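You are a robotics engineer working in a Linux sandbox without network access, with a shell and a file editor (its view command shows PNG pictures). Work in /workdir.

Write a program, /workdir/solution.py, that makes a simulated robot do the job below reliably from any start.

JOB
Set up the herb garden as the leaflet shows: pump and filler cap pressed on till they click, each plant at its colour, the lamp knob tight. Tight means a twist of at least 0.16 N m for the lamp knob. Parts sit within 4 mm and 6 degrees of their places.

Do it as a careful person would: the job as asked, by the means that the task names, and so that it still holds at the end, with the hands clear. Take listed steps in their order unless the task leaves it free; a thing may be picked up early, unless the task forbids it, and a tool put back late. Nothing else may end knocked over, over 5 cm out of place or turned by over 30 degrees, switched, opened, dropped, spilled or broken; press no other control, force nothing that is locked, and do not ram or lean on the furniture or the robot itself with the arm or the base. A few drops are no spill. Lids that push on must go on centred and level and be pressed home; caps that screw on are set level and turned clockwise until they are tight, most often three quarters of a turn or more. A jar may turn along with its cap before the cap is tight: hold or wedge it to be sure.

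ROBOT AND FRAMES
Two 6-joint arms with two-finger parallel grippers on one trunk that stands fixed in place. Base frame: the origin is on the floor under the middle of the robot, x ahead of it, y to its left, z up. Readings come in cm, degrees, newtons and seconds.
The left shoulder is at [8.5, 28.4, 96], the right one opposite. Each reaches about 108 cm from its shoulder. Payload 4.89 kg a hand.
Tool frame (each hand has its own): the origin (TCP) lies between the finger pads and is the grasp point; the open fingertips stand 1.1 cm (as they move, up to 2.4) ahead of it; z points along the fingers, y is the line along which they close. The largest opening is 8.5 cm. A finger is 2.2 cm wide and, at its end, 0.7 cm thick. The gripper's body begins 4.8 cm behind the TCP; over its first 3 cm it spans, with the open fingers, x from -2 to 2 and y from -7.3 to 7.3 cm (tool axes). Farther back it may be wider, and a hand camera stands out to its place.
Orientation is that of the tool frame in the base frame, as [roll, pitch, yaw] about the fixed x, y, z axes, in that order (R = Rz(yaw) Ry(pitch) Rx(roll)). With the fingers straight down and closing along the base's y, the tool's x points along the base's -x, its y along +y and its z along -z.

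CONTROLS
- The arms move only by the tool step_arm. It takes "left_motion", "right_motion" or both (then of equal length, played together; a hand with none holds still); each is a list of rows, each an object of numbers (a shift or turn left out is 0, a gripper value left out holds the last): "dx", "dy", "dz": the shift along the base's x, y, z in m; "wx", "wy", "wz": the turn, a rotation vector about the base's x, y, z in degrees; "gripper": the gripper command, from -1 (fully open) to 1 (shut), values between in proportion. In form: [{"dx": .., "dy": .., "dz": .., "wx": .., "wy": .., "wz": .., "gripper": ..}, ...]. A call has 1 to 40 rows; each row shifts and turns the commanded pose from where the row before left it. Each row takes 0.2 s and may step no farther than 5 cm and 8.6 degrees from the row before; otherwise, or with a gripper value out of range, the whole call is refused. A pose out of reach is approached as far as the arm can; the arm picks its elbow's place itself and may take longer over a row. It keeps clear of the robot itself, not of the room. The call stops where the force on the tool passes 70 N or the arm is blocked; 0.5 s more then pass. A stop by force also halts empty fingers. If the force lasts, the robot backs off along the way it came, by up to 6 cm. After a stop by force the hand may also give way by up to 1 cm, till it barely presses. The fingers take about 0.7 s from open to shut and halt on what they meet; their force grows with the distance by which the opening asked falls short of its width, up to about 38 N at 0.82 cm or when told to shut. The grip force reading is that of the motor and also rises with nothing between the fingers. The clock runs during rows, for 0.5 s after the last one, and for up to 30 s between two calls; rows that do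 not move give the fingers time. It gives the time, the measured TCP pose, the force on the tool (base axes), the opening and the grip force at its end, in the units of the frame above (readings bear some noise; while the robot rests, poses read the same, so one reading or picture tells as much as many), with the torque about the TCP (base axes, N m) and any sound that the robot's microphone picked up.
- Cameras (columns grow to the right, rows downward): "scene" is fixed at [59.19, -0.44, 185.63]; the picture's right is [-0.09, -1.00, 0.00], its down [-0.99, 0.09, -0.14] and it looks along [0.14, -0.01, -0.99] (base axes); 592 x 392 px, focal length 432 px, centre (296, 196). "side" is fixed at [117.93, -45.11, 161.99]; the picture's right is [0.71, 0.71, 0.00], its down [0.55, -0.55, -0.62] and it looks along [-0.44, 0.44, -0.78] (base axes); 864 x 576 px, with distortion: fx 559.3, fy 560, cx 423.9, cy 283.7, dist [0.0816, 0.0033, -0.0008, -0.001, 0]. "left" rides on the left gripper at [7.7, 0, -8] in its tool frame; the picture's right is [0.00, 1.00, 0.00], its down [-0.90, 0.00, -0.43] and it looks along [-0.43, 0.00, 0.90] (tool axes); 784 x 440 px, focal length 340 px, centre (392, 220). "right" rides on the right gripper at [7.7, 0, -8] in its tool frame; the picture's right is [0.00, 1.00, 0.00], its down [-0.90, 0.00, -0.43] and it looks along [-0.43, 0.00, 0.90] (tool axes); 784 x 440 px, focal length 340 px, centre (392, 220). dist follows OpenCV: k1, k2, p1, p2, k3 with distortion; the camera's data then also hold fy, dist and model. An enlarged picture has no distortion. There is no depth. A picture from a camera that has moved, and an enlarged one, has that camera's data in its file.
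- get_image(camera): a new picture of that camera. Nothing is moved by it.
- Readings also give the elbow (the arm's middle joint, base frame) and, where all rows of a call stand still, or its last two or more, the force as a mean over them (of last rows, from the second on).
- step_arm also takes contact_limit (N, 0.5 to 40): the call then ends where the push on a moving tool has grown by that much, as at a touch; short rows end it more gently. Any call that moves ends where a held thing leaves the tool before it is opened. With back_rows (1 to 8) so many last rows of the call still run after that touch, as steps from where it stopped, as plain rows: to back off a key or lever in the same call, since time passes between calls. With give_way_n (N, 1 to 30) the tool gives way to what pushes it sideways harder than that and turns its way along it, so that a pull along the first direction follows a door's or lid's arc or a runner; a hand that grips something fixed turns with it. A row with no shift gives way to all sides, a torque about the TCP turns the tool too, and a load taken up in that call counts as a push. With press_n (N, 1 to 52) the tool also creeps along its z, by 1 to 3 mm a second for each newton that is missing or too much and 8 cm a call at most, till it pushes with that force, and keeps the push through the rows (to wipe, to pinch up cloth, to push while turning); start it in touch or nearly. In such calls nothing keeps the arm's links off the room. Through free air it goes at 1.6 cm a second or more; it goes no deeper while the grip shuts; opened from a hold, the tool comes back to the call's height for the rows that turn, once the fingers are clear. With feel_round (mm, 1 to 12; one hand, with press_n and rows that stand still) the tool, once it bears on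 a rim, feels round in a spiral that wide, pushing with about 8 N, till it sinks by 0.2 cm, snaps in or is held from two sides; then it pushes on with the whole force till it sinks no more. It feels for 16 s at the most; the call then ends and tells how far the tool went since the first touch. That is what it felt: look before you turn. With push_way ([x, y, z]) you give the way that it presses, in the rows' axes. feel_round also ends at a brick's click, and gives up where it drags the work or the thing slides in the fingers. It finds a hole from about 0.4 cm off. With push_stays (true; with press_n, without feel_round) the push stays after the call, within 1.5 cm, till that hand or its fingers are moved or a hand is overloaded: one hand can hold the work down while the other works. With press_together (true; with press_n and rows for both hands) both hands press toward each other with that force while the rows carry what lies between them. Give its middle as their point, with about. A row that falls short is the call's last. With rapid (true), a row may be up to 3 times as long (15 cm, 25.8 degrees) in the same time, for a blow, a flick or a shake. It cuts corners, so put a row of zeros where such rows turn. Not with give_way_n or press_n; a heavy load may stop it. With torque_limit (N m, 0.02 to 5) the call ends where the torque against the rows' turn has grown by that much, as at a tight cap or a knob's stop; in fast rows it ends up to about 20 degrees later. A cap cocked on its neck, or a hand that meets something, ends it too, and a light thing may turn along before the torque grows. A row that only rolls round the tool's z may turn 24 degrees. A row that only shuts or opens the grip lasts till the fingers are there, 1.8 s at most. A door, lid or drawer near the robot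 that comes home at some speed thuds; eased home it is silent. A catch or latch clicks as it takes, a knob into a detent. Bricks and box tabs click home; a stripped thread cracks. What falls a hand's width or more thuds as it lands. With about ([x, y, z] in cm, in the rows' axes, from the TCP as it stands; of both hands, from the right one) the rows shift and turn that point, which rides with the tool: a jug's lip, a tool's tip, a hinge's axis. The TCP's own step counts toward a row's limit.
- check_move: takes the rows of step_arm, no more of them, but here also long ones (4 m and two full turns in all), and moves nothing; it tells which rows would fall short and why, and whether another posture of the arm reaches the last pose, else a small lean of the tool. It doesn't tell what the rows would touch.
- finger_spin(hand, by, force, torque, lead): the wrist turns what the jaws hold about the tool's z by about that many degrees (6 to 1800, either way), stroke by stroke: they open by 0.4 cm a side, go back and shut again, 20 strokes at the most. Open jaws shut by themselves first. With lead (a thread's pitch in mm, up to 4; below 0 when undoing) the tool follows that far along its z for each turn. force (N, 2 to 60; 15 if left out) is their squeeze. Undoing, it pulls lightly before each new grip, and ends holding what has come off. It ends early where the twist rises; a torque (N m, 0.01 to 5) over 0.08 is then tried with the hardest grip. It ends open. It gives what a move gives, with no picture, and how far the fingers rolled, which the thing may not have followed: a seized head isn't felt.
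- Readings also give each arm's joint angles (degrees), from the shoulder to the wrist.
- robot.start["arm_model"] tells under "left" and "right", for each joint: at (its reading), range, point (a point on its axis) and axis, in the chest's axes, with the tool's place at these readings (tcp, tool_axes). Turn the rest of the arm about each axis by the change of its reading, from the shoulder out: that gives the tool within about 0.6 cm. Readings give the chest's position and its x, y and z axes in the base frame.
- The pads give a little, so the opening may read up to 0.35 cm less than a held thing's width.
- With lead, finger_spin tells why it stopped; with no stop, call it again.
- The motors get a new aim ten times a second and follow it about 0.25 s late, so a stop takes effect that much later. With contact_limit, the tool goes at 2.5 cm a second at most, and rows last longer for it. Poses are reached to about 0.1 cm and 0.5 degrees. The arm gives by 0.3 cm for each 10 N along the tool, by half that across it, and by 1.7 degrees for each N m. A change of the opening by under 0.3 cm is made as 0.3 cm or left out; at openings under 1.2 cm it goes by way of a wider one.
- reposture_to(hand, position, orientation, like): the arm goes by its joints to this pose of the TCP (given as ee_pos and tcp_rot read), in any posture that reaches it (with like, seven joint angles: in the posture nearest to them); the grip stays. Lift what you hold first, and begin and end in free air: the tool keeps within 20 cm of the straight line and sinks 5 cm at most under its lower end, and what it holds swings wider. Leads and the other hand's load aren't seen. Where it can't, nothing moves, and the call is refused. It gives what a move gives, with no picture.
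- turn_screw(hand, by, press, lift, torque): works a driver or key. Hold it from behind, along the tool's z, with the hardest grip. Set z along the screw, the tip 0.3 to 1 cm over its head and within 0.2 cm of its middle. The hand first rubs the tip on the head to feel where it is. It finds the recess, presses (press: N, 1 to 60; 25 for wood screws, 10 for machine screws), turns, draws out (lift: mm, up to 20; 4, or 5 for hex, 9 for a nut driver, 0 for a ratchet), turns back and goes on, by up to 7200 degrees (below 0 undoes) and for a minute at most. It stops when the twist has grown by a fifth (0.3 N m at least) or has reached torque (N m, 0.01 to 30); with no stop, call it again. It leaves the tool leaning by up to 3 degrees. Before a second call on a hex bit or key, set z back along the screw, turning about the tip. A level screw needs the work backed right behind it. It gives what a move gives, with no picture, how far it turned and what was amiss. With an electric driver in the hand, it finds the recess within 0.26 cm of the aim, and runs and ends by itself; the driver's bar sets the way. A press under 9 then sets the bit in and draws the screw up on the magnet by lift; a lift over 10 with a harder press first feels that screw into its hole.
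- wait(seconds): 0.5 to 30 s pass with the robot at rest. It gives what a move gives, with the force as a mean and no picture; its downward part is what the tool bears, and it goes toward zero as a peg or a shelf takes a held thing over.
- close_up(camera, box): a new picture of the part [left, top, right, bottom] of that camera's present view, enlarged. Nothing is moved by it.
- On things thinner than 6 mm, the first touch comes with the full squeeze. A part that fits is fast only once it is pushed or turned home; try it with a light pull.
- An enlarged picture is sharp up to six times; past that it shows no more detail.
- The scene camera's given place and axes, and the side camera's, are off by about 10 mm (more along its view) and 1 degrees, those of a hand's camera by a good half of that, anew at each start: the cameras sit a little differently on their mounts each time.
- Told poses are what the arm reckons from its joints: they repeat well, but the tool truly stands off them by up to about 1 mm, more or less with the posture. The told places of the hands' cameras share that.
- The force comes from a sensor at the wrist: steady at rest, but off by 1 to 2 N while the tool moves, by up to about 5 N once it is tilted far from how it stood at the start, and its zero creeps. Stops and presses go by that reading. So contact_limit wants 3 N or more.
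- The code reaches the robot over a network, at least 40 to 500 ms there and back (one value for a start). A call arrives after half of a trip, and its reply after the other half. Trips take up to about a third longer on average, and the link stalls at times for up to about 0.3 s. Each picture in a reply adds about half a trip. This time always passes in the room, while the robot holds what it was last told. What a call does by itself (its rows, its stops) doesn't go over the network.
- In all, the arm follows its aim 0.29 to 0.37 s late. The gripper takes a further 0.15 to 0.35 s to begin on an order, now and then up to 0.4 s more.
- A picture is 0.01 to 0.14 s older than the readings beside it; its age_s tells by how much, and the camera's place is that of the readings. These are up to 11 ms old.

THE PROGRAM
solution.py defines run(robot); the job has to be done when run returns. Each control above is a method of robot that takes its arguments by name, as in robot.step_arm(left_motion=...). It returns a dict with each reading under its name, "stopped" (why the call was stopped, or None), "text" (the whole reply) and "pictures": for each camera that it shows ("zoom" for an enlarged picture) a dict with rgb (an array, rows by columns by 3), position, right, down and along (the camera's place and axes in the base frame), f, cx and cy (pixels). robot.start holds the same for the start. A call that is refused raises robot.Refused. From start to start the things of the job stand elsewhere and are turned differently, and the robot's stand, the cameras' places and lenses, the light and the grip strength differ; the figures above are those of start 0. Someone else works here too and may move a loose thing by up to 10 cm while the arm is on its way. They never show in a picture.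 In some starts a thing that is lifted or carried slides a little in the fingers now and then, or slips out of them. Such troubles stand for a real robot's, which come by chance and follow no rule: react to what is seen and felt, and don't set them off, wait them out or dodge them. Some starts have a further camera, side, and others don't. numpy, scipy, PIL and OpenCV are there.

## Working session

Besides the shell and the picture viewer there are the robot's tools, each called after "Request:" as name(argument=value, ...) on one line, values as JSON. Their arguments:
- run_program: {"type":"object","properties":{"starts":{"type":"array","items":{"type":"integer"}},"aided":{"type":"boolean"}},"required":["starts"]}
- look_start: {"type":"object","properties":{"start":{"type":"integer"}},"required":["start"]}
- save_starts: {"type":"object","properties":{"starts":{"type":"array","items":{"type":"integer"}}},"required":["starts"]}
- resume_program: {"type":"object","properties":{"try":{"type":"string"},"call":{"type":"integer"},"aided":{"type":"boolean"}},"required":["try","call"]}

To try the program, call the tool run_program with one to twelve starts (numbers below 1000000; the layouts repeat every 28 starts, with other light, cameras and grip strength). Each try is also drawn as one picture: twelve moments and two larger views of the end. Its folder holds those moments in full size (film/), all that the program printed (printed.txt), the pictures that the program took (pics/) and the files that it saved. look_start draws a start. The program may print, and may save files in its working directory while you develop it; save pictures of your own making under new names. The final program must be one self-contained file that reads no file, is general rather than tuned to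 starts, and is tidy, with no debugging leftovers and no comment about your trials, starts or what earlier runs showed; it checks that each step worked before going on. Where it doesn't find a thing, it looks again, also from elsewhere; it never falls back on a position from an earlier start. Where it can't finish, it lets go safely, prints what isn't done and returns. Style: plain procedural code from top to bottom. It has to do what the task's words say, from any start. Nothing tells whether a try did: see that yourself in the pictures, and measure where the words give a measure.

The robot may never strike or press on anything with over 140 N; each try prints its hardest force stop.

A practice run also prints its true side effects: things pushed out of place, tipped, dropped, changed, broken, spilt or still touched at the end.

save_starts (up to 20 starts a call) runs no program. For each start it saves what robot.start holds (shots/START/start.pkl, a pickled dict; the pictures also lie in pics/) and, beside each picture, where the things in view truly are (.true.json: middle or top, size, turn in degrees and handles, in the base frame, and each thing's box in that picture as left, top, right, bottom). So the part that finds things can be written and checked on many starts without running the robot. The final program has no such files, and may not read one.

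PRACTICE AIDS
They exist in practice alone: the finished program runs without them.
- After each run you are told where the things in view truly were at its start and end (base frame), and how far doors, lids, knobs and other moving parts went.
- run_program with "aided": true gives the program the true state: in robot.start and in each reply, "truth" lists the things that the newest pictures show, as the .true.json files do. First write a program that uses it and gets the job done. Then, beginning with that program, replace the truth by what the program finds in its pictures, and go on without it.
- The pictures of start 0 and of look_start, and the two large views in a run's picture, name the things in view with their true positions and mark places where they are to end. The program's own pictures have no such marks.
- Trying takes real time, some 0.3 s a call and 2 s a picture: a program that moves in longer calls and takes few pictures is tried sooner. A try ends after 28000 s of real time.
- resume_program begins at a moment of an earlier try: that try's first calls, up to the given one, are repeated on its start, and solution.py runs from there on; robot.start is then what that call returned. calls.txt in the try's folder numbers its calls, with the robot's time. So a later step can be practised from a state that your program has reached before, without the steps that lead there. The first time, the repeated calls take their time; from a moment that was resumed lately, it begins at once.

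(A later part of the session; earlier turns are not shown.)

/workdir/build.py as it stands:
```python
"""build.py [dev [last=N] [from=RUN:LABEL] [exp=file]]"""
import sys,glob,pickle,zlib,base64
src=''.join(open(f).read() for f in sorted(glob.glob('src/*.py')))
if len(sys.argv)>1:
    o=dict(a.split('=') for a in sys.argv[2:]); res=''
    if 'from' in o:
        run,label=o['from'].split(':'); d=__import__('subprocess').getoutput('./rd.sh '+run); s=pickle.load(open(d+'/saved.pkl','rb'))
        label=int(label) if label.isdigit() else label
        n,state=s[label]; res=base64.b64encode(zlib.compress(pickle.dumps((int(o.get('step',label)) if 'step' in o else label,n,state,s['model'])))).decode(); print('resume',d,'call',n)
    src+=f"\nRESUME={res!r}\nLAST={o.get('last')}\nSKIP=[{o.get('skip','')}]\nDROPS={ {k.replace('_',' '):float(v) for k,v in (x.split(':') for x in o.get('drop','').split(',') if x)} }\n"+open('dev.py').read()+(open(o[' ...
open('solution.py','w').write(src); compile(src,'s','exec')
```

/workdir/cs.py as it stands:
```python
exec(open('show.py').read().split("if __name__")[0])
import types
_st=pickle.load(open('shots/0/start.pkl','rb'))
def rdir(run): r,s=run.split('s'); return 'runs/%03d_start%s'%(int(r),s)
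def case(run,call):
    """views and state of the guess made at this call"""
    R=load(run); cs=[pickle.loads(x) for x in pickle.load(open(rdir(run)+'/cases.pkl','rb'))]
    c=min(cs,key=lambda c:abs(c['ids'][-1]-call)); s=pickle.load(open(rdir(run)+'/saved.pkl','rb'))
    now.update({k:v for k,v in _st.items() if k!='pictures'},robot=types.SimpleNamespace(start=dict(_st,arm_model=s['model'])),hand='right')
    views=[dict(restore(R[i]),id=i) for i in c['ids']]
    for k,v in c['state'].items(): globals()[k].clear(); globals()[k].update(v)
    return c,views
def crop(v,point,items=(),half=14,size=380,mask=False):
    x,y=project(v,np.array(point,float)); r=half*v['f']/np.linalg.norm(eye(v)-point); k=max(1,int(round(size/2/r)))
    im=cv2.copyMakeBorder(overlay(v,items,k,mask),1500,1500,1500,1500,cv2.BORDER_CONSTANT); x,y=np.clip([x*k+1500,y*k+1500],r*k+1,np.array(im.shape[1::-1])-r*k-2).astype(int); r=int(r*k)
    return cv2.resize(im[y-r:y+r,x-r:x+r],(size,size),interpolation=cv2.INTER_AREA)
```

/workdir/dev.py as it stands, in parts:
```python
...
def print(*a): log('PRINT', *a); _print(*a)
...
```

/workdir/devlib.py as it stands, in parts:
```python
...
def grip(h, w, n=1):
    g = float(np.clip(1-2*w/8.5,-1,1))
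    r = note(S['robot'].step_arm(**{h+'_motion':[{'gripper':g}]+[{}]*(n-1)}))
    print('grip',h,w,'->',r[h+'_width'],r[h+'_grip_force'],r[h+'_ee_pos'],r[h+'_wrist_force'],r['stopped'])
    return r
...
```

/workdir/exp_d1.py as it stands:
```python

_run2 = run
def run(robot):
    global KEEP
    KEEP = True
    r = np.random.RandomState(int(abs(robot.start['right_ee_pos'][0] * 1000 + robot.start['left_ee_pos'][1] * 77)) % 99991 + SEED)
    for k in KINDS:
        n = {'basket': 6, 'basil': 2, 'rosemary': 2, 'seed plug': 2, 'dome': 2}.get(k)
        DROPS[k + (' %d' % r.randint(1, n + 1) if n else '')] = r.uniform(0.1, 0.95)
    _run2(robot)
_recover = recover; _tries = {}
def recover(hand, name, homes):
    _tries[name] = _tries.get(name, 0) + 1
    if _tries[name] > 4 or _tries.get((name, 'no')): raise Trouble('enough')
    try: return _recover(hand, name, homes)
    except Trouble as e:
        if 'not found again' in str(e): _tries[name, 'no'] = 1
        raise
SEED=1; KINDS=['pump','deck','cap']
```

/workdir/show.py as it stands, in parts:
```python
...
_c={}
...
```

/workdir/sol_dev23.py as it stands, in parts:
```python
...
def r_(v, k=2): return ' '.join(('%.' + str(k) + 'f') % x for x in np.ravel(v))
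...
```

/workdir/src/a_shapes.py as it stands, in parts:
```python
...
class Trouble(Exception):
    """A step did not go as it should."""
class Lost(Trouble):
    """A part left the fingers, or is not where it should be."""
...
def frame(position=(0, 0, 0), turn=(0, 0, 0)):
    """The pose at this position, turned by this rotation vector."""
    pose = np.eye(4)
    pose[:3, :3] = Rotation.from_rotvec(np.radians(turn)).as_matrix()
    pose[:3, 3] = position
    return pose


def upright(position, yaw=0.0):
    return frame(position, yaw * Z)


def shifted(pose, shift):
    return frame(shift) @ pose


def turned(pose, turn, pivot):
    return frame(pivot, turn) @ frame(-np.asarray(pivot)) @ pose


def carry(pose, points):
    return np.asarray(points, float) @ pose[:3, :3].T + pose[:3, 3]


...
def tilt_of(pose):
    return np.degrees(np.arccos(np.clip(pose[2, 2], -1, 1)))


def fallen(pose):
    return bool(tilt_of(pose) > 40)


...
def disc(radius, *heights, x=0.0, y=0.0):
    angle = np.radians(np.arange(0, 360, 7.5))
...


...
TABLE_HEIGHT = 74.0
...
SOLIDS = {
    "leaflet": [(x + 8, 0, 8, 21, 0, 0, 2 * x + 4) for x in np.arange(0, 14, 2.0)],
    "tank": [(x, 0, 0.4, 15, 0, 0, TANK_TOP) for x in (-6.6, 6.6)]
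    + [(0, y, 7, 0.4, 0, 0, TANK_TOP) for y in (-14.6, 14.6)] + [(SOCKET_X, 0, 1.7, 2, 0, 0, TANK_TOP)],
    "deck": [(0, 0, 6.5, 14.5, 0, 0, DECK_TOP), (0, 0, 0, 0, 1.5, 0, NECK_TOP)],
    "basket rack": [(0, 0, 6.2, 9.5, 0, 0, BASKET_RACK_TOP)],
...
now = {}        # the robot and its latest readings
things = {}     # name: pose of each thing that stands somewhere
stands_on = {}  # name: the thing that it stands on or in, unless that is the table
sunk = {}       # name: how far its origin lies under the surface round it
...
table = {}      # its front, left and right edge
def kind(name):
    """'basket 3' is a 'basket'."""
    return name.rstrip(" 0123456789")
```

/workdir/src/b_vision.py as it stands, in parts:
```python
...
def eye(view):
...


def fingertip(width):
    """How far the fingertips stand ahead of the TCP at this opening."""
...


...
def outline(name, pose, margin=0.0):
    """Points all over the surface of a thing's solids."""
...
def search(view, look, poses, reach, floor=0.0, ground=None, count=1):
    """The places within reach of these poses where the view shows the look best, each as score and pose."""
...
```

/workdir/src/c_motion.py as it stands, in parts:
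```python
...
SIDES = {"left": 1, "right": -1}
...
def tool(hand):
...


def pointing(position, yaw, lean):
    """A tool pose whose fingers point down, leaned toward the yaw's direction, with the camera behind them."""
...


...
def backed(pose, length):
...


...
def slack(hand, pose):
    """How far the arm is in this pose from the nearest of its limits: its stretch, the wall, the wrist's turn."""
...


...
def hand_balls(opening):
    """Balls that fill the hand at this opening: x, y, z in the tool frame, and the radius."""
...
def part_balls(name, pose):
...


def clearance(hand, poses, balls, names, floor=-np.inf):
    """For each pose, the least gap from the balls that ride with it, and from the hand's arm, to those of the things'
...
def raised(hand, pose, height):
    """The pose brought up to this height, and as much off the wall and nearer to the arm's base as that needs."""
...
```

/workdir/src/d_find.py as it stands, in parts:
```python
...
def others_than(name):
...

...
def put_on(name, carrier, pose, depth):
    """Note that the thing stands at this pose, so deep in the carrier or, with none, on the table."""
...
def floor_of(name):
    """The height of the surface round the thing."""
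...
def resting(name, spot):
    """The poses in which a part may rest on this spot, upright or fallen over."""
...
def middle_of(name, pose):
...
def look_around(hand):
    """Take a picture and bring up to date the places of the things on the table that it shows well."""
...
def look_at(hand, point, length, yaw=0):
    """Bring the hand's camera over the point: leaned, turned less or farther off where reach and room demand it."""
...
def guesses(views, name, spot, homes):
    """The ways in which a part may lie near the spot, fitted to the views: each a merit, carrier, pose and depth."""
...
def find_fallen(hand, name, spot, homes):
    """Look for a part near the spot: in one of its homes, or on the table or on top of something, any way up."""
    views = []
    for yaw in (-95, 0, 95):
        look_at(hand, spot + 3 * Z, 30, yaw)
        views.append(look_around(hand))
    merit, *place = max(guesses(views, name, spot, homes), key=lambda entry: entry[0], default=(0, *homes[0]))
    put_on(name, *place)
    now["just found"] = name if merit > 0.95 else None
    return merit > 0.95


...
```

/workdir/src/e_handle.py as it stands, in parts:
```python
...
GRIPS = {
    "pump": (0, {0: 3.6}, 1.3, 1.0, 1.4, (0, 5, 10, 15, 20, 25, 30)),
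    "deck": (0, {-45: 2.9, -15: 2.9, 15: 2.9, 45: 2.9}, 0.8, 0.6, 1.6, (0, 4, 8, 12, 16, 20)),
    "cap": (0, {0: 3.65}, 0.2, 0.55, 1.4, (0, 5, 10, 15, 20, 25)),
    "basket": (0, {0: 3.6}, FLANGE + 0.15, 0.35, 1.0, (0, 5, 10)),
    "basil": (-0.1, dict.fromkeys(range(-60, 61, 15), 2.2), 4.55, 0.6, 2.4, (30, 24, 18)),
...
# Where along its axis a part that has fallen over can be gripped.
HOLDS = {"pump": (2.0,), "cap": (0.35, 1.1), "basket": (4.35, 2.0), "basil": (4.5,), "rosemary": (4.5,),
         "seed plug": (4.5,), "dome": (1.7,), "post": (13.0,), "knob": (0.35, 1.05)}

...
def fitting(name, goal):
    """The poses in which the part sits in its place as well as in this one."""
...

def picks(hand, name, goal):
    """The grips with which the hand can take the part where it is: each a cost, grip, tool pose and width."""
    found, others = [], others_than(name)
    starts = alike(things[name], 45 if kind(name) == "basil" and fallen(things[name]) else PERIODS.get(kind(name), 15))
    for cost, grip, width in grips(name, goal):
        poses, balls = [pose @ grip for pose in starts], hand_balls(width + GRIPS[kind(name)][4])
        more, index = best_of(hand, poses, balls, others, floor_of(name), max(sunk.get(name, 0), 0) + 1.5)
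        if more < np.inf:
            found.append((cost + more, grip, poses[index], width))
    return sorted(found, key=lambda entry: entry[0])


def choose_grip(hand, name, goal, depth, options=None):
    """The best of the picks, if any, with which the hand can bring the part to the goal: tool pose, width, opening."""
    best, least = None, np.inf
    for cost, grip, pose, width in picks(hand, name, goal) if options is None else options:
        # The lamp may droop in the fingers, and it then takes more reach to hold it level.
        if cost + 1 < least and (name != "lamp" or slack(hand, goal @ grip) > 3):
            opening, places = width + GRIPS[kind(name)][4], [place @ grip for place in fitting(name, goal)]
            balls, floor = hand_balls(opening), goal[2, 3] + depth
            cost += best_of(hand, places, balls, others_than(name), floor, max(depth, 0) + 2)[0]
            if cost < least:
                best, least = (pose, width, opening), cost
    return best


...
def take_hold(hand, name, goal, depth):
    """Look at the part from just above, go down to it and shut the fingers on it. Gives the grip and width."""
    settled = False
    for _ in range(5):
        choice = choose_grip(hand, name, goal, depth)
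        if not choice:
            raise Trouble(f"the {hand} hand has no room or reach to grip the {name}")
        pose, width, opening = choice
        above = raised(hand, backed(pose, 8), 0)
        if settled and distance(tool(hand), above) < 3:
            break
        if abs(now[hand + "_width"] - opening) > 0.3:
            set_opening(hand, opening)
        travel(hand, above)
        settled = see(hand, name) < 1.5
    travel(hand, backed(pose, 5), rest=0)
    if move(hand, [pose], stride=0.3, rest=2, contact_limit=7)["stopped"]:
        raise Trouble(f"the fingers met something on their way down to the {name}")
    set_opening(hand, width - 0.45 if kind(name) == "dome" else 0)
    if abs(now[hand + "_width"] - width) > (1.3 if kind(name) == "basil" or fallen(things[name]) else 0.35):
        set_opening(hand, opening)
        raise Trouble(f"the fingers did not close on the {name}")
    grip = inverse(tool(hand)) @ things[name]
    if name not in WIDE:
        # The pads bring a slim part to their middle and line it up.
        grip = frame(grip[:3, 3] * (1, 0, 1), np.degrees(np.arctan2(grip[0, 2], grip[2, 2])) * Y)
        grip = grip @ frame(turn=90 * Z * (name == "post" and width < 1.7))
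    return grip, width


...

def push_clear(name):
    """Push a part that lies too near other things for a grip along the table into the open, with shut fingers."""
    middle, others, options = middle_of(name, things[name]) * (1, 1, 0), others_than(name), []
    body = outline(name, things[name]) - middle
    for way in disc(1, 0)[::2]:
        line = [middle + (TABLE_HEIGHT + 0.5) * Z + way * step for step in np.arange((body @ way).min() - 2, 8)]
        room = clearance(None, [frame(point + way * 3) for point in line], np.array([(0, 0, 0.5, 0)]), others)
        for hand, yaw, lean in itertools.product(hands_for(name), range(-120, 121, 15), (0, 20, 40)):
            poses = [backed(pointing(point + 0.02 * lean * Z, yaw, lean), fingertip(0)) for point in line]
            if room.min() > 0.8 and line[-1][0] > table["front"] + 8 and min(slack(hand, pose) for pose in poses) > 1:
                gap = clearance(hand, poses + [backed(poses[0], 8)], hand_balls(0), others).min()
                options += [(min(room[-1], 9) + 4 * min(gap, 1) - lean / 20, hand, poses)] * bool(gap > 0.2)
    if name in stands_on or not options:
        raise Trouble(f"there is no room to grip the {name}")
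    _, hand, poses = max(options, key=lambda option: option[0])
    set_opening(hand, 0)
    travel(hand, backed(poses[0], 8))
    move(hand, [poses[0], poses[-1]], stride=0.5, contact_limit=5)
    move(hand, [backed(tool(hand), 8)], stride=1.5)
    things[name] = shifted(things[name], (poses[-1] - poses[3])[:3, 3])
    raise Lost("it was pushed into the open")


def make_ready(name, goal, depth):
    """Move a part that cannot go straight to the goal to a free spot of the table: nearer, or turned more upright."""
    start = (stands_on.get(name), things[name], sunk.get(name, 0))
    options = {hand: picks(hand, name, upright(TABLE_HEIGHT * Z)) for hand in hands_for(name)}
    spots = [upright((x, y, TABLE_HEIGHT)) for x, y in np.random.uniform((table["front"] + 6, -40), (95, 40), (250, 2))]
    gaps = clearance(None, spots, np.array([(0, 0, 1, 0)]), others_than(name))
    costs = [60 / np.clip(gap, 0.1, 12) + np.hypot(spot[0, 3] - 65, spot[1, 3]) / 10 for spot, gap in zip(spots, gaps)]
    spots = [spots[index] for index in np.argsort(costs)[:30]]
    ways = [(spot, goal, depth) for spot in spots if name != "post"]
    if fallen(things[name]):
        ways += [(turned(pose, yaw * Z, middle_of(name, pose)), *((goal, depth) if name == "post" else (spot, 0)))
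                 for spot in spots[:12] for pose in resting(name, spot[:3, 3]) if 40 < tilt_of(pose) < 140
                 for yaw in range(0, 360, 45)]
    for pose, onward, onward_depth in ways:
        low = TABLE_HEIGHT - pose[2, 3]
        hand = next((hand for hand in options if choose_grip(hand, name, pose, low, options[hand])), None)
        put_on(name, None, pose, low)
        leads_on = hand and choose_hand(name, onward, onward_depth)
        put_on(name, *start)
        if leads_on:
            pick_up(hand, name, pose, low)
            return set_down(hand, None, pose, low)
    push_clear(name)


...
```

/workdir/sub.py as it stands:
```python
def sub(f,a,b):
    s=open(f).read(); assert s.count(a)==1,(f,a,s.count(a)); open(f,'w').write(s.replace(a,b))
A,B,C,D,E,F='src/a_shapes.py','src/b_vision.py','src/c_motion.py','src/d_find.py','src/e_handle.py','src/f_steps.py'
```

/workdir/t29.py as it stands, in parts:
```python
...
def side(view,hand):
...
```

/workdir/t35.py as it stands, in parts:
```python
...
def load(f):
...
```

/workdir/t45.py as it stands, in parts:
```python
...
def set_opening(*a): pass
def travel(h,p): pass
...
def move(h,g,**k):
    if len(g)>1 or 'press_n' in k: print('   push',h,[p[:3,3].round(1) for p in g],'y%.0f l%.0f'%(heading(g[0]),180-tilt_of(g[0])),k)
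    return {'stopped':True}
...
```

```bash
cd /workdir && cp -r src src_bak7a && cat > e10.py <<'EOF'
from sub import *
sub(E,'''HOLDS = {"pump": (2.0,), "cap": (0.35, 1.1), "basket": (4.35, 2.0), "basil": (4.5,), "rosemary": (4.5,),
         "seed plug": (4.5,), "dome": (1.7,), "post": (13.0,), "knob": (0.35, 1.05)}''',
'''HOLDS = {"pump": (2.0,), "cap": (0.35, 1.1), "basket": (4.35, 2.0), "dome": (1.7,), "post": (13.0, 9.0),
         "knob": (0.35, 1.05), **dict.fromkeys(("basil", "rosemary", "seed plug"), (4.5, 3.0, 1.5))}''')
sub(E,'''def picks(hand, name, goal):''','''def opening_for(name, width):
    """How wide the fingers open to take the part. They need not pass the leaves of a plant that lies on its side."""
    return width + min(GRIPS[kind(name)][4], 1.4 if fallen(things[name]) else np.inf)


def picks(hand, name, goal):''')
sub(E,'''hand_balls(width + GRIPS[kind(name)][4])
        more''','''hand_balls(opening_for(name, width))
        more''')
sub(E,'''    """The best of the picks, if any, with which the hand can bring the part to the goal: tool pose, width, opening."""''',
'''    """The best of the picks, if any, with which the hand can bring the part to the goal: its tool pose and width."""''')
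sub(E,'''            opening, places = width + GRIPS[kind(name)][4], [place @ grip for place in fitting(name, goal)]
            balls, floor = hand_balls(opening), goal[2, 3] + depth
''','''            places = [place @ grip for place in fitting(name, goal)]
            balls, floor = hand_balls(width + GRIPS[kind(name)][4]), goal[2, 3] + depth
''')
sub(E,'''best, least = (pose, width, opening), cost''','''best, least = (pose, width), cost''')
sub(E,'''        pose, width, opening = choice
        above = raised(hand, backed(pose, 8), 0)
''','''        pose, width = choice
        above, opening = raised(hand, backed(pose, 8), 0), opening_for(name, width)
''')
EOF
python3 e10.py && time python3 t45.py 58s0:316,58s3:302,58s7:300,58s21:265,58s25:797,57s19:59,57s26:138,58s3:485,58s14:545,58s17:550
```

```text
58s0 316 basil 1 plant rack [95.8 32.1 78.6] t85 picks [10, 0] direct None
   via left [94.7 10.2 74.8] 85
58s3 302 basil 2 plant rack [93.  36.7 78.6] t85 picks [0, 0] direct None
   there is no room to grip the basil 2 4s
58s7 300 rosemary 2 None [61.9  0.5 75.1] t88 picks [0, 0] direct None
   there is no room to grip the rosemary 2 20s
58s21 265 basil 2 None [76.3 30.5 75.2] t85 picks [0, 0] direct None
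   there is no room to grip the basil 2 7s
58s25 797 knob None [85.5 -3.5 74.7] t0 picks [0, 0] direct None
   there is no room to grip the knob 9s
57s19 59 pump tank [87.  -6.7 77.3] t0 picks [0, 0] direct None
   there is no room to grip the pump 11s
57s26 138 cap None [82.7 -7.1 74.8] t0 picks [0, 0] direct None
   there is no room to grip the cap 22s
58s3 485 post None [86.1 -6.5 80.3] t64 picks [3, 11] direct None
   via right [114.7  -3.6  74.7] 90
58s14 545 post None [80.7 -3.6 81. ] t61 picks [12, 16] direct None
   via right [110.2  -7.6  74.7] 90
58s17 550 post None [80.8 -9.6 80.4] t63 picks [12, 24] direct None
   via right [110.   -7.4  74.7] 90
real	2m3.320s
user	1m22.117s
sys	0m1.499s
```

```bash
cd /workdir && cat > t46.py <<'EOF'
exec(open('cs.py').read())
ims=[]
for a in sys.argv[1].split(','):
    run,call=a.split(':')[0],int(a.split(':')[1])
    c,views=case(run,call); name=c['name']; r=pickle.load(open('ev.pkl','rb')).get((run,call))
    if r is None:
        R=load(run); st=pickle.loads(R[min(k for k in R if k>c['ids'][-1])]['state']) if max(R)>c['ids'][-1] else pickle.loads(pickle.load(open(rdir(run)+'/saved.pkl','rb'))['end'][1])
        r=(0,st['stands_on'].get(name),st['things'][name],st['sunk'].get(name,0))
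    p=middle_of(name,r[2])
    row=[crop(v,p,[(kind(name),r[2],0)],half=11 if name!='post' else 18,size=300) for v in (views[0],views[2])]
    im=np.vstack(row); cv2.putText(im,a,(5,18),0,.6,(255,255,0),2); ims.append(im); _c.clear()
cv2.imwrite('v/a.png',np.hstack(ims)[...,::-1])
EOF
python3 t46.py 58s3:302,58s7:300,58s21:265,58s25:797,57s19:59,57s26:138
```

```text
(no output)
```

View /workdir/v/a.png

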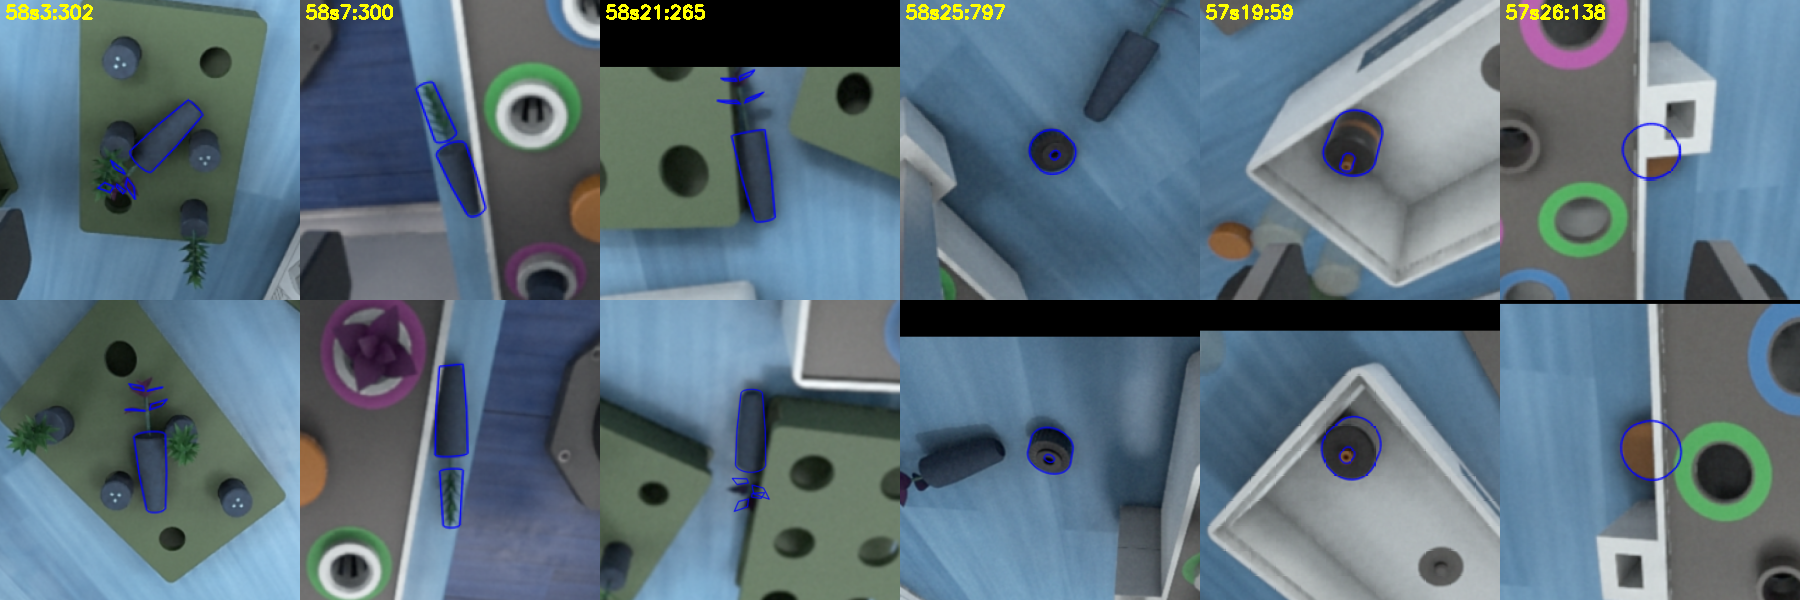

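```bash
cd /workdir && for d in runs/0{32,33,34,35,36,43,44,45,47,48}_*; do if grep -q "slipped" $d/printed.txt && [ -f $d/log.txt ]; then echo "== $d $(tail -1 $d/printed.txt | cut -c1-50)"; python3 - $d/log.txt <<'EOF'
import sys,re
L=open(sys.argv[1]).read().split('\n'); hold=None; n=0
for i,l in enumerate(L):
    if 'HOLD' in l: hold=l; n=0
    if re.search(r'\] +\. ',l): last=l; n+=1
    if 'PRINT' in l and 'slipped' in l:
        m=re.search(r'\. (\S+) [lr] ([-\d. ]+) y',last); r=re.search(r'row (\d+)',last)
        f=next((x for x in L[i:] if 'FALLEN' in x),'')
        print('   ',re.search(r'HOLD (.*?) y',hold).group(1),'call+%d'%n,'rows',m.group(1),'row',r and r.group(1),'at',m.group(2),'|',f.split('FALLEN')[-1][:70])
EOF
fi; done
```

```text
== runs/032_start1 The herb garden is set up.
    basket 1 70.42 33.35 80.82 call+2 rows 20 row 10 at 71.92 8.26 92.18 |  basket 1 True None mid 71.7 18.2 76.8 tilt 0 floor 74.0
== runs/032_start9 The herb garden is set up.
    basket 6 71.96 44.60 80.95 call+2 rows 18 row 16 at 75.81 20.70 90.80 |  basket 6 True deck mid 73.1 20.2 83.4 tilt 76 floor 82.0
== runs/033_start30 Stopped because the lamp could not be put in its p
    basket 4 76.75 39.00 80.96 call+1 rows 7 row 7 at 76.74 39.01 85.77 |  basket 4 True basket rack mid 76.7 39.0 77.2 tilt 0 floor 78.4
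== runs/034_start32 The herb garden is set up.
    lamp 75.34 -30.48 76.71 call+2 rows 22 row 7 at 75.32 -30.43 98.87 |  lamp True None mid 76.0 -29.8 74.8 tilt 0 floor 74.0
== runs/034_start35 The herb garden is set up.
    basket 1 67.13 29.28 80.84 call+2 rows 18 row 8 at 69.01 11.96 92.20 |  basket 1 True None mid 65.0 17.7 75.5 tilt 79 floor 74.0
    basket 1 91.36 10.39 80.55 call+2 rows 19 row 4 at 89.29 10.57 90.77 |  basket 1 True None mid 90.9 10.5 76.8 tilt 0 floor 74.0
== runs/043_start104 The herb garden is set up.
    basket 6 73.91 45.51 80.92 call+2 rows 17 row 14 at 73.66 9.18 90.63 |  basket 6 True None mid 73.4 15.5 76.8 tilt 0 floor 74.0
== runs/048_start132 right hand: it did not go in
    seed plug 2 95.91 36.31 81.27 call+2 rows 16 row 13 at 73.36 10.53 91.57 |  seed plug 2 True None mid 77.6 15.1 76.8 tilt 0 floor 74.0
```

```bash
cd /workdir && cat > e11.py <<'EOF'
from sub import *
s=open(E).read()
a=s.index('def push_clear(name):'); b=s.index('def make_ready(')
s=s[:a]+'''def shoves(name):
    """The ways in which shut fingers can slide a part into the open, pushing it from behind or dragging it by its top.

    Each is a merit, a hand, the tool pose to begin at, how far to feel down from there, and the shift."""
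    body, others, middle = part_balls(name, things[name]), others_than(name), middle_of(name, things[name])
    x, y, _, _, _, foot, top = SOLIDS[kind(name)][0]
    crest = np.r_[carry(things[name], (x, y, (foot + top) / 2))[:2], body[:, 2].max() + 0.3]
    for way in disc(1, 0)[::2]:
        room = clearance(None, [frame(way * step) for step in (2, 4, 6)], body, others)
        if room.min() < 0.1 or middle[0] + 6 * way[0] < table["front"] + 6:
            continue
        behind = np.r_[middle[:2], floor_of(name) + 0.5] + way * (((body[:, :3] - middle) @ way).min() - 1.7)
        for (point, down, length), hand in itertools.product([(behind, 0, 7), (crest, 1.5, 6)], SIDES):
            for yaw, lean in itertools.product(range(-120, 121, 15), (0, 20, -20, 40)):
                start = backed(pointing(point + 0.02 * abs(lean) * Z, yaw, lean), fingertip(0))
                poses = [shifted(start, way * step - 0.3 * down * Z) for step in range(length + 1)] + [backed(start, 8)]
                if min(slack(hand, pose) for pose in poses[-2:] + [start]) > 1:
                    gap = clearance(hand, poses, hand_balls(0), others).min()
                    merit = min(room[-1], 4) + 4 * min(gap, 1) - abs(lean) / 20 - down
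                    yield from [(merit, hand, start, down, way * length)] * bool(gap > 0.2)


def push_clear(name):
    """Slide a part into the open that lies too near other things for a grip."""
    options = sorted(shoves(name), key=lambda option: -option[0])
    if not options:
        raise Trouble(f"there is no room to grip the {name}")
    _, hand, start, down, shift = options[0]
    set_opening(hand, 0)
    travel(hand, backed(start, 8))
    move(hand, [start, shifted(start, -down * Z)], stride=0.25, contact_limit=3)
    move(hand, [shifted(tool(hand), -0.1 * Z), shifted(tool(hand), shift - 0.1 * Z)], stride=0.4, contact_limit=12)
    move(hand, [backed(tool(hand), 8)], stride=1.5)
    things[name] = shifted(things[name], 0.7 * shift)
    raise Lost("it was slid into the open")


'''+s[b:]
open(E,'w').write(s)
sub(E,'''        ways += [(turned(pose, yaw * Z, middle_of(name, pose)), *((goal, depth) if name == "post" else (spot, 0)))
                 for spot in spots[:12] for pose in resting(name, spot[:3, 3]) if 40 < tilt_of(pose) < 140
                 for yaw in range(0, 360, 45)]
    for pose, onward, onward_depth in ways:
        low = TABLE_HEIGHT - pose[2, 3]
''','''        lying = [shifted(pose, middle_of(name, pose) * (-1, -1, 0)) for pose in resting(name, np.zeros(3))]
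        ways += [(place @ pose, *((goal, depth) if name == "post" else (spot, 0))) for spot in spots[:16]
                 for place in alike(spot, 45) for pose in lying if 40 < tilt_of(pose) < 140]
    for pose, onward, onward_depth in ways:
        low, body = TABLE_HEIGHT - pose[2, 3], part_balls(name, pose)
        if body[:, 0].min() < table["front"] + 2 or clearance(None, [np.eye(4)], body, others_than(name))[0] < 1:
            continue
''')
sub(D,'''    views = []
    for yaw in (-95, 0, 95):
        look_at(hand, spot + 3 * Z, 30, yaw)
        views.append(look_around(hand))
    merit, *place = max(guesses(views, name, spot, homes), key=lambda entry: entry[0], default=(0, *homes[0]))
    put_on(name, *place)
    now["just found"]''','''    height = 8 if name == "post" else 3
    for yaws in ((-95, 0, 95), (50, -50, 10)):
        views = []
        for yaw in yaws:
            look_at(hand, spot + height * Z, 27 + height, yaw)
            views.append(look_around(hand))
        merit, *place = max(guesses(views, name, spot, homes), key=lambda entry: entry[0], default=(0, *homes[0]))
        put_on(name, *place)
        if not 0.7 < merit <= 0.95:
            break
        # A doubtful find gets a second look, from other sides and centred on it.
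        spot = np.r_[middle_of(name, things[name])[:2], TABLE_HEIGHT]
        put_on(name, None, upright(spot), 0)
    now["just found"]''')
EOF
python3 e11.py && python3 lint.py && sed -i "s/if len(g)>1 or 'press_n' in k: print('   push',h,\[p\[:3,3\].round(1) for p in g\]/if len(g)>1 or 'press_n' in k: print('   push',h,[(p[:3,3]-(tool(h)[:3,3] if k['contact_limit']>9 else 0)).round(1) for p in g]/" t45.py && time python3 t45.py 58s0:316,58s3:302,58s7:300,58s21:265,58s25:797,57s19:59,57s26:138,58s3:485,58s14:545,58s17:550
```

```text
unused top ['run']
disc unused set() undefined {'x', 'y'} shadows set()
slab unused set() undefined {'corner', 'x', 'y'} shadows set()
58s0 316 basil 1 plant rack [95.8 32.1 78.6] t85 picks [10, 0] direct None
   via left [92.4 12.  74.8] 85
58s3 302 basil 2 plant rack [93.  36.7 78.6] t85 picks [0, 0] direct None
   there is no room to grip the basil 2 6s
58s7 300 rosemary 2 None [61.9  0.5 75.1] t88 picks [0, 0] direct None
   there is no room to grip the rosemary 2 26s
58s21 265 basil 2 None [76.3 30.5 75.2] t85 picks [0, 0] direct None
   there is no room to grip the basil 2 11s
58s25 797 knob None [85.5 -3.5 74.7] t0 picks [0, 0] direct None
   push right [array([84.9, -4.1, 78.4]), array([84.9, -4.1, 76.9])] y45 l20 {'stride': 0.25, 'contact_limit': 3}
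   push right [array([ 0. ,  0. , -0.1]), array([-1.6, -5.8, -0.1])] y95 l35 {'stride': 0.4, 'contact_limit': 12}
   it was slid into the open 15s
57s19 59 pump tank [87.  -6.7 77.3] t0 picks [0, 0] direct None
   push left [array([87. , -5.9, 82.1]), array([87. , -5.9, 80.6])] y-90 l20 {'stride': 0.25, 'contact_limit': 3}
   push left [array([ 0. ,  0. , -0.1]), array([ 1.6,  5.8, -0.1])] y0 l0 {'stride': 0.4, 'contact_limit': 12}
   it was slid into the open 17s
57s26 138 cap None [82.7 -7.1 74.8] t0 picks [0, 0] direct None
   there is no room to grip the cap 14s
58s3 485 post None [86.1 -6.5 80.3] t64 picks [3, 11] direct None
   via left [93.7 -3.8 74.7] 90
58s14 545 post None [80.7 -3.6 81. ] t61 picks [12, 16] direct None
   via left [ 89.2 -19.7  74.7] 90
58s17 550 post None [80.8 -9.6 80.4] t63 picks [12, 24] direct None
   via right [ 85.4 -30.   74.7] 90
real	1m55.540s
user	1m17.849s
sys	0m1.304s
```

```bash
cd /workdir && cat > t47.py <<'EOF'
exec(open('cs.py').read())
for a in sys.argv[1].split(','):
    run,call=a.split(':')[0],int(a.split(':')[1])
    c,views=case(run,call); name=c['name']; r=pickle.load(open('ev.pkl','rb')).get((run,call))
    if r is None:
        R=load(run); st=pickle.loads(R[min(k for k in R if k>c['ids'][-1])]['state']) if max(R)>c['ids'][-1] else pickle.loads(pickle.load(open(rdir(run)+'/saved.pkl','rb'))['end'][1])
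        r=(0,st['stands_on'].get(name),st['things'][name],st['sunk'].get(name,0))
    put_on(name,*r[1:]); print(a,name,r[2][:3,2].round(2))
    body, others, middle = part_balls(name, things[name]), others_than(name), middle_of(name, things[name])
    x, y, _, _, _, foot, top = SOLIDS[kind(name)][0]
    crest = np.r_[carry(things[name], (x, y, (foot + top) / 2))[:2], body[:, 2].max() + 0.3]; print(crest.round(1))
    for way in disc(1, 0)[::2]:
        room = clearance(None, [frame(way * step) for step in (0,2, 4, 6)], body, others)
        if room.max()<0.1: continue
        best=(-9,)
        for hand in SIDES:
            for yaw, lean in itertools.product(range(-120, 121, 15), (0, 20, -20, 40)):
                start = backed(pointing(crest + 0.02 * abs(lean) * Z, yaw, lean), fingertip(0))
                poses = [shifted(start, way * step - 0.45 * Z) for step in range(7)] + [backed(start, 8)]
                if min(slack(hand, pose) for pose in poses[-2:] + [start]) > 1:
                    best=max(best,(round(clearance(hand, poses, hand_balls(0), others).min(),2),hand,yaw,lean))
        print('  ',way[:2].round(2),room.round(1),best)
    _c.clear()
EOF
python3 t47.py 58s21:265,57s26:138
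```

```text
58s21:265 basil 2 [-0.07  0.99  0.09]
[76.4 28.7 77.6]
   [0.87 0.5 ] [-0.   0.1 -0.  -0. ] (np.float64(-0.18), 'left', 120, 20)
   [ 0.26 -0.97] [-0.  -0.  -0.   0.4] (np.float64(0.25), 'left', 120, 40)
   [ 0.5  -0.87] [-0.  -0.  -0.   0.6] (np.float64(0.25), 'left', 120, 40)
57s26:138 cap [0. 0. 1.]
[82.7 -7.1 75.8]
   [1. 0.] [0.5 1.9 2.8 4.2] (np.float64(-0.45), 'right', -15, 0)
   [0.97 0.26] [0.5 1.4 1.9 3.3] (np.float64(-0.45), 'right', -15, 0)
   [0.87 0.5 ] [0.5 0.9 1.  2.3] (np.float64(-0.45), 'right', -15, 0)
   [0.71 0.71] [0.5 0.4 0.2 1.3] (np.float64(-0.46), 'right', -30, 0)
   [0.5  0.87] [ 0.5 -0.  -0.   0.1] (np.float64(-0.52), 'right', 120, 20)
   [0.26 0.97] [ 0.5 -0.  -0.  -0. ] (np.float64(-0.64), 'right', 120, 40)
   [0. 1.] [ 0.5 -0.  -0.  -0. ] (np.float64(-0.77), 'right', 120, 40)
   [-0.26  0.97] [ 0.5 -0.  -0.  -0. ] (np.float64(-0.91), 'right', -45, -20)
   [-0.5   0.87] [ 0.5 -0.  -0.  -0. ] (np.float64(-1.01), 'right', 120, 20)
   [-0.71  0.71] [ 0.5 -0.  -0.  -0. ] (np.float64(-1.01), 'right', 120, 20)
   [-0.87  0.5 ] [ 0.5 -0.  -0.   0.2] (np.float64(-1.01), 'right', 120, 20)
   [-0.97  0.26] [ 0.5 -0.  -0.   0.8] (np.float64(-1.01), 'right', 120, 20)
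   [-1.  0.] [ 0.5 -0.  -0.   1.1] (np.float64(-1.01), 'right', 120, 20)
   [-0.97 -0.26] [ 0.5 -0.  -0.   0.9] (np.float64(-1.01), 'right', 120, 20)
   [-0.87 -0.5 ] [ 0.5 -0.  -0.   0.3] (np.float64(-0.99), 'right', -45, -20)
   [-0.71 -0.71] [ 0.5 -0.  -0.  -0. ] (np.float64(-1.01), 'right', 120, 20)
   [-0.5  -0.87] [ 0.5 -0.  -0.  -0. ] (np.float64(-1.01), 'right', 120, 20)
   [-0.26 -0.97] [ 0.5 -0.  -0.  -0. ] (np.float64(-0.85), 'right', -45, -20)
   [-0. -1.] [0.5 0.4 0.4 0.4] (np.float64(-0.05), 'right', -45, -20)
   [ 0.26 -0.97] [0.5 1.  1.5 2. ] (np.float64(-0.02), 'right', -45, -20)
   [ 0.5  -0.87] [0.5 1.4 2.4 3.4] (np.float64(-0.02), 'right', -45, -20)
   [ 0.71 -0.71] [0.5 1.9 3.3 4.7] (np.float64(-0.02), 'right', -45, -20)
   [ 0.87 -0.5 ] [0.5 2.2 3.9 5.6] (np.float64(-0.45), 'right', -15, 0)
   [ 0.97 -0.26] [0.5 2.3 3.5 5.1] (np.float64(-0.45), 'right', -15, 0)
```

```bash
cd /workdir && cat > e12.py <<'EOF'
from sub import *
sub(E,'''    body, others, middle = part_balls(name, things[name]), others_than(name), middle_of(name, things[name])
    x, y, _, _, _, foot, top = SOLIDS[kind(name)][0]
    crest = np.r_[carry(things[name], (x, y, (foot + top) / 2))[:2], body[:, 2].max() + 0.3]
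    for way in disc(1, 0)[::2]:
        room = clearance(None, [frame(way * step) for step in (2, 4, 6)], body, others)
        if room.min() < 0.1 or middle[0] + 6 * way[0] < table["front"] + 6:
            continue
        behind = np.r_[middle[:2], floor_of(name) + 0.5] + way * (((body[:, :3] - middle) @ way).min() - 1.7)
''','''    x, y, _, _, _, foot, top = SOLIDS[kind(name)][0]
    middle, others = carry(things[name], (x, y, (foot + top) / 2)), others_than(name)
    whole = part_balls(name, things[name])
    body = whole[outline(name, np.eye(4))[:, 2] <= top]
    for way in disc(1, 0)[::2]:
        room = clearance(None, [frame(way * step) for step in (2, 4, 6)], body, others)
        if room.min() < 0.1 or middle[0] + 6 * way[0] < table["front"] + 6:
            continue
        behind = np.r_[middle[:2], floor_of(name) + 0.5] + way * (((whole[:, :3] - middle) @ way).min() - 1.7)
        crest = np.r_[middle[:2], body[:, 2].max() + 0.3] + way * (not 40 < tilt_of(things[name]) < 160)
''')
EOF
python3 e12.py && python3 lint.py && time python3 t45.py 58s21:265,58s25:797,57s19:59,57s26:138
```

```text
unused top ['run']
disc unused set() undefined {'x', 'y'} shadows set()
slab unused set() undefined {'x', 'corner', 'y'} shadows set()
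58s21 265 basil 2 None [76.3 30.5 75.2] t85 picks [0, 0] direct None
   there is no room to grip the basil 2 8s
58s25 797 knob None [85.5 -3.5 74.7] t0 picks [0, 0] direct None
   push right [array([85.2, -6. , 78.3]), array([85.2, -6. , 76.8])] y90 l40 {'stride': 0.25, 'contact_limit': 3}
   push right [array([ 0. ,  0. , -0.1]), array([-1.6, -5.8, -0.1])] y95 l35 {'stride': 0.4, 'contact_limit': 12}
   it was slid into the open 22s
57s19 59 pump tank [87.  -6.7 77.3] t0 picks [0, 0] direct None
   push left [array([87.2, -4.9, 81.1]), array([87.2, -4.9, 79.6])] y-90 l20 {'stride': 0.25, 'contact_limit': 3}
   push left [array([ 0. ,  0. , -0.1]), array([ 1.6,  5.8, -0.1])] y0 l0 {'stride': 0.4, 'contact_limit': 12}
   it was slid into the open 13s
57s26 138 cap None [82.7 -7.1 74.8] t0 picks [0, 0] direct None
   push right [array([83.7, -8.6, 78.5]), array([83.7, -8.6, 77. ])] y-45 l20 {'stride': 0.25, 'contact_limit': 3}
   push right [array([ 0. ,  0. , -0.1]), array([ 3. , -5.2, -0.1])] y95 l0 {'stride': 0.4, 'contact_limit': 12}
   it was slid into the open 14s
real	1m1.612s
user	0m46.649s
sys	0m0.642s
```

```bash
cd /workdir && sed -i 's/    crest = np.r_\[carry.*/    body=body[outline(name, np.eye(4))[:, 2] <= top]; crest = np.r_[carry(things[name], (x, y, (foot + top) \/ 2))[:2], body[:, 2].max() + 0.3]; print(crest.round(1))/' t47.py && python3 t47.py 58s21:265
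```

```text
58s21:265 basil 2 [-0.07  0.99  0.09]
[76.4 28.7 76.6]
   [0.87 0.5 ] [-0.   0.2 -0.  -0. ] (np.float64(-0.49), 'left', 105, 40)
   [0.5  0.87] [-0.   0.4 -0.  -0. ] (np.float64(-0.37), 'left', 90, -20)
   [0.26 0.97] [-0.  -0.   0.4 -0. ] (np.float64(0.09), 'left', 0, -20)
   [-0. -1.] [-0.  -0.  -0.   0.3] (np.float64(0.09), 'left', 0, -20)
   [ 0.26 -0.97] [-0.   0.3  0.9  1.6] (np.float64(0.09), 'left', 0, -20)
   [ 0.5  -0.87] [-0.   0.7  1.8  3. ] (np.float64(0.09), 'left', 0, -20)
   [ 0.71 -0.71] [-0.   0.9  1.6  2.3] (np.float64(0.09), 'left', 0, -20)
   [ 0.87 -0.5 ] [-0.   0.4  0.6  0.8] (np.float64(0.09), 'left', 0, -20)
```

```bash
cd /workdir && python3 - <<'EOF'
from sub import *
sub(E,'* bool(gap > 0.2)','* bool(gap > 0.05)')
EOF
python3 lint.py; python3 build.py dev last=5 exp=exp_d1.py
```

```text
unused top ['run']
disc unused set() undefined {'x', 'y'} shadows set()
slab unused set() undefined {'corner', 'y', 'x'} shadows set()
```

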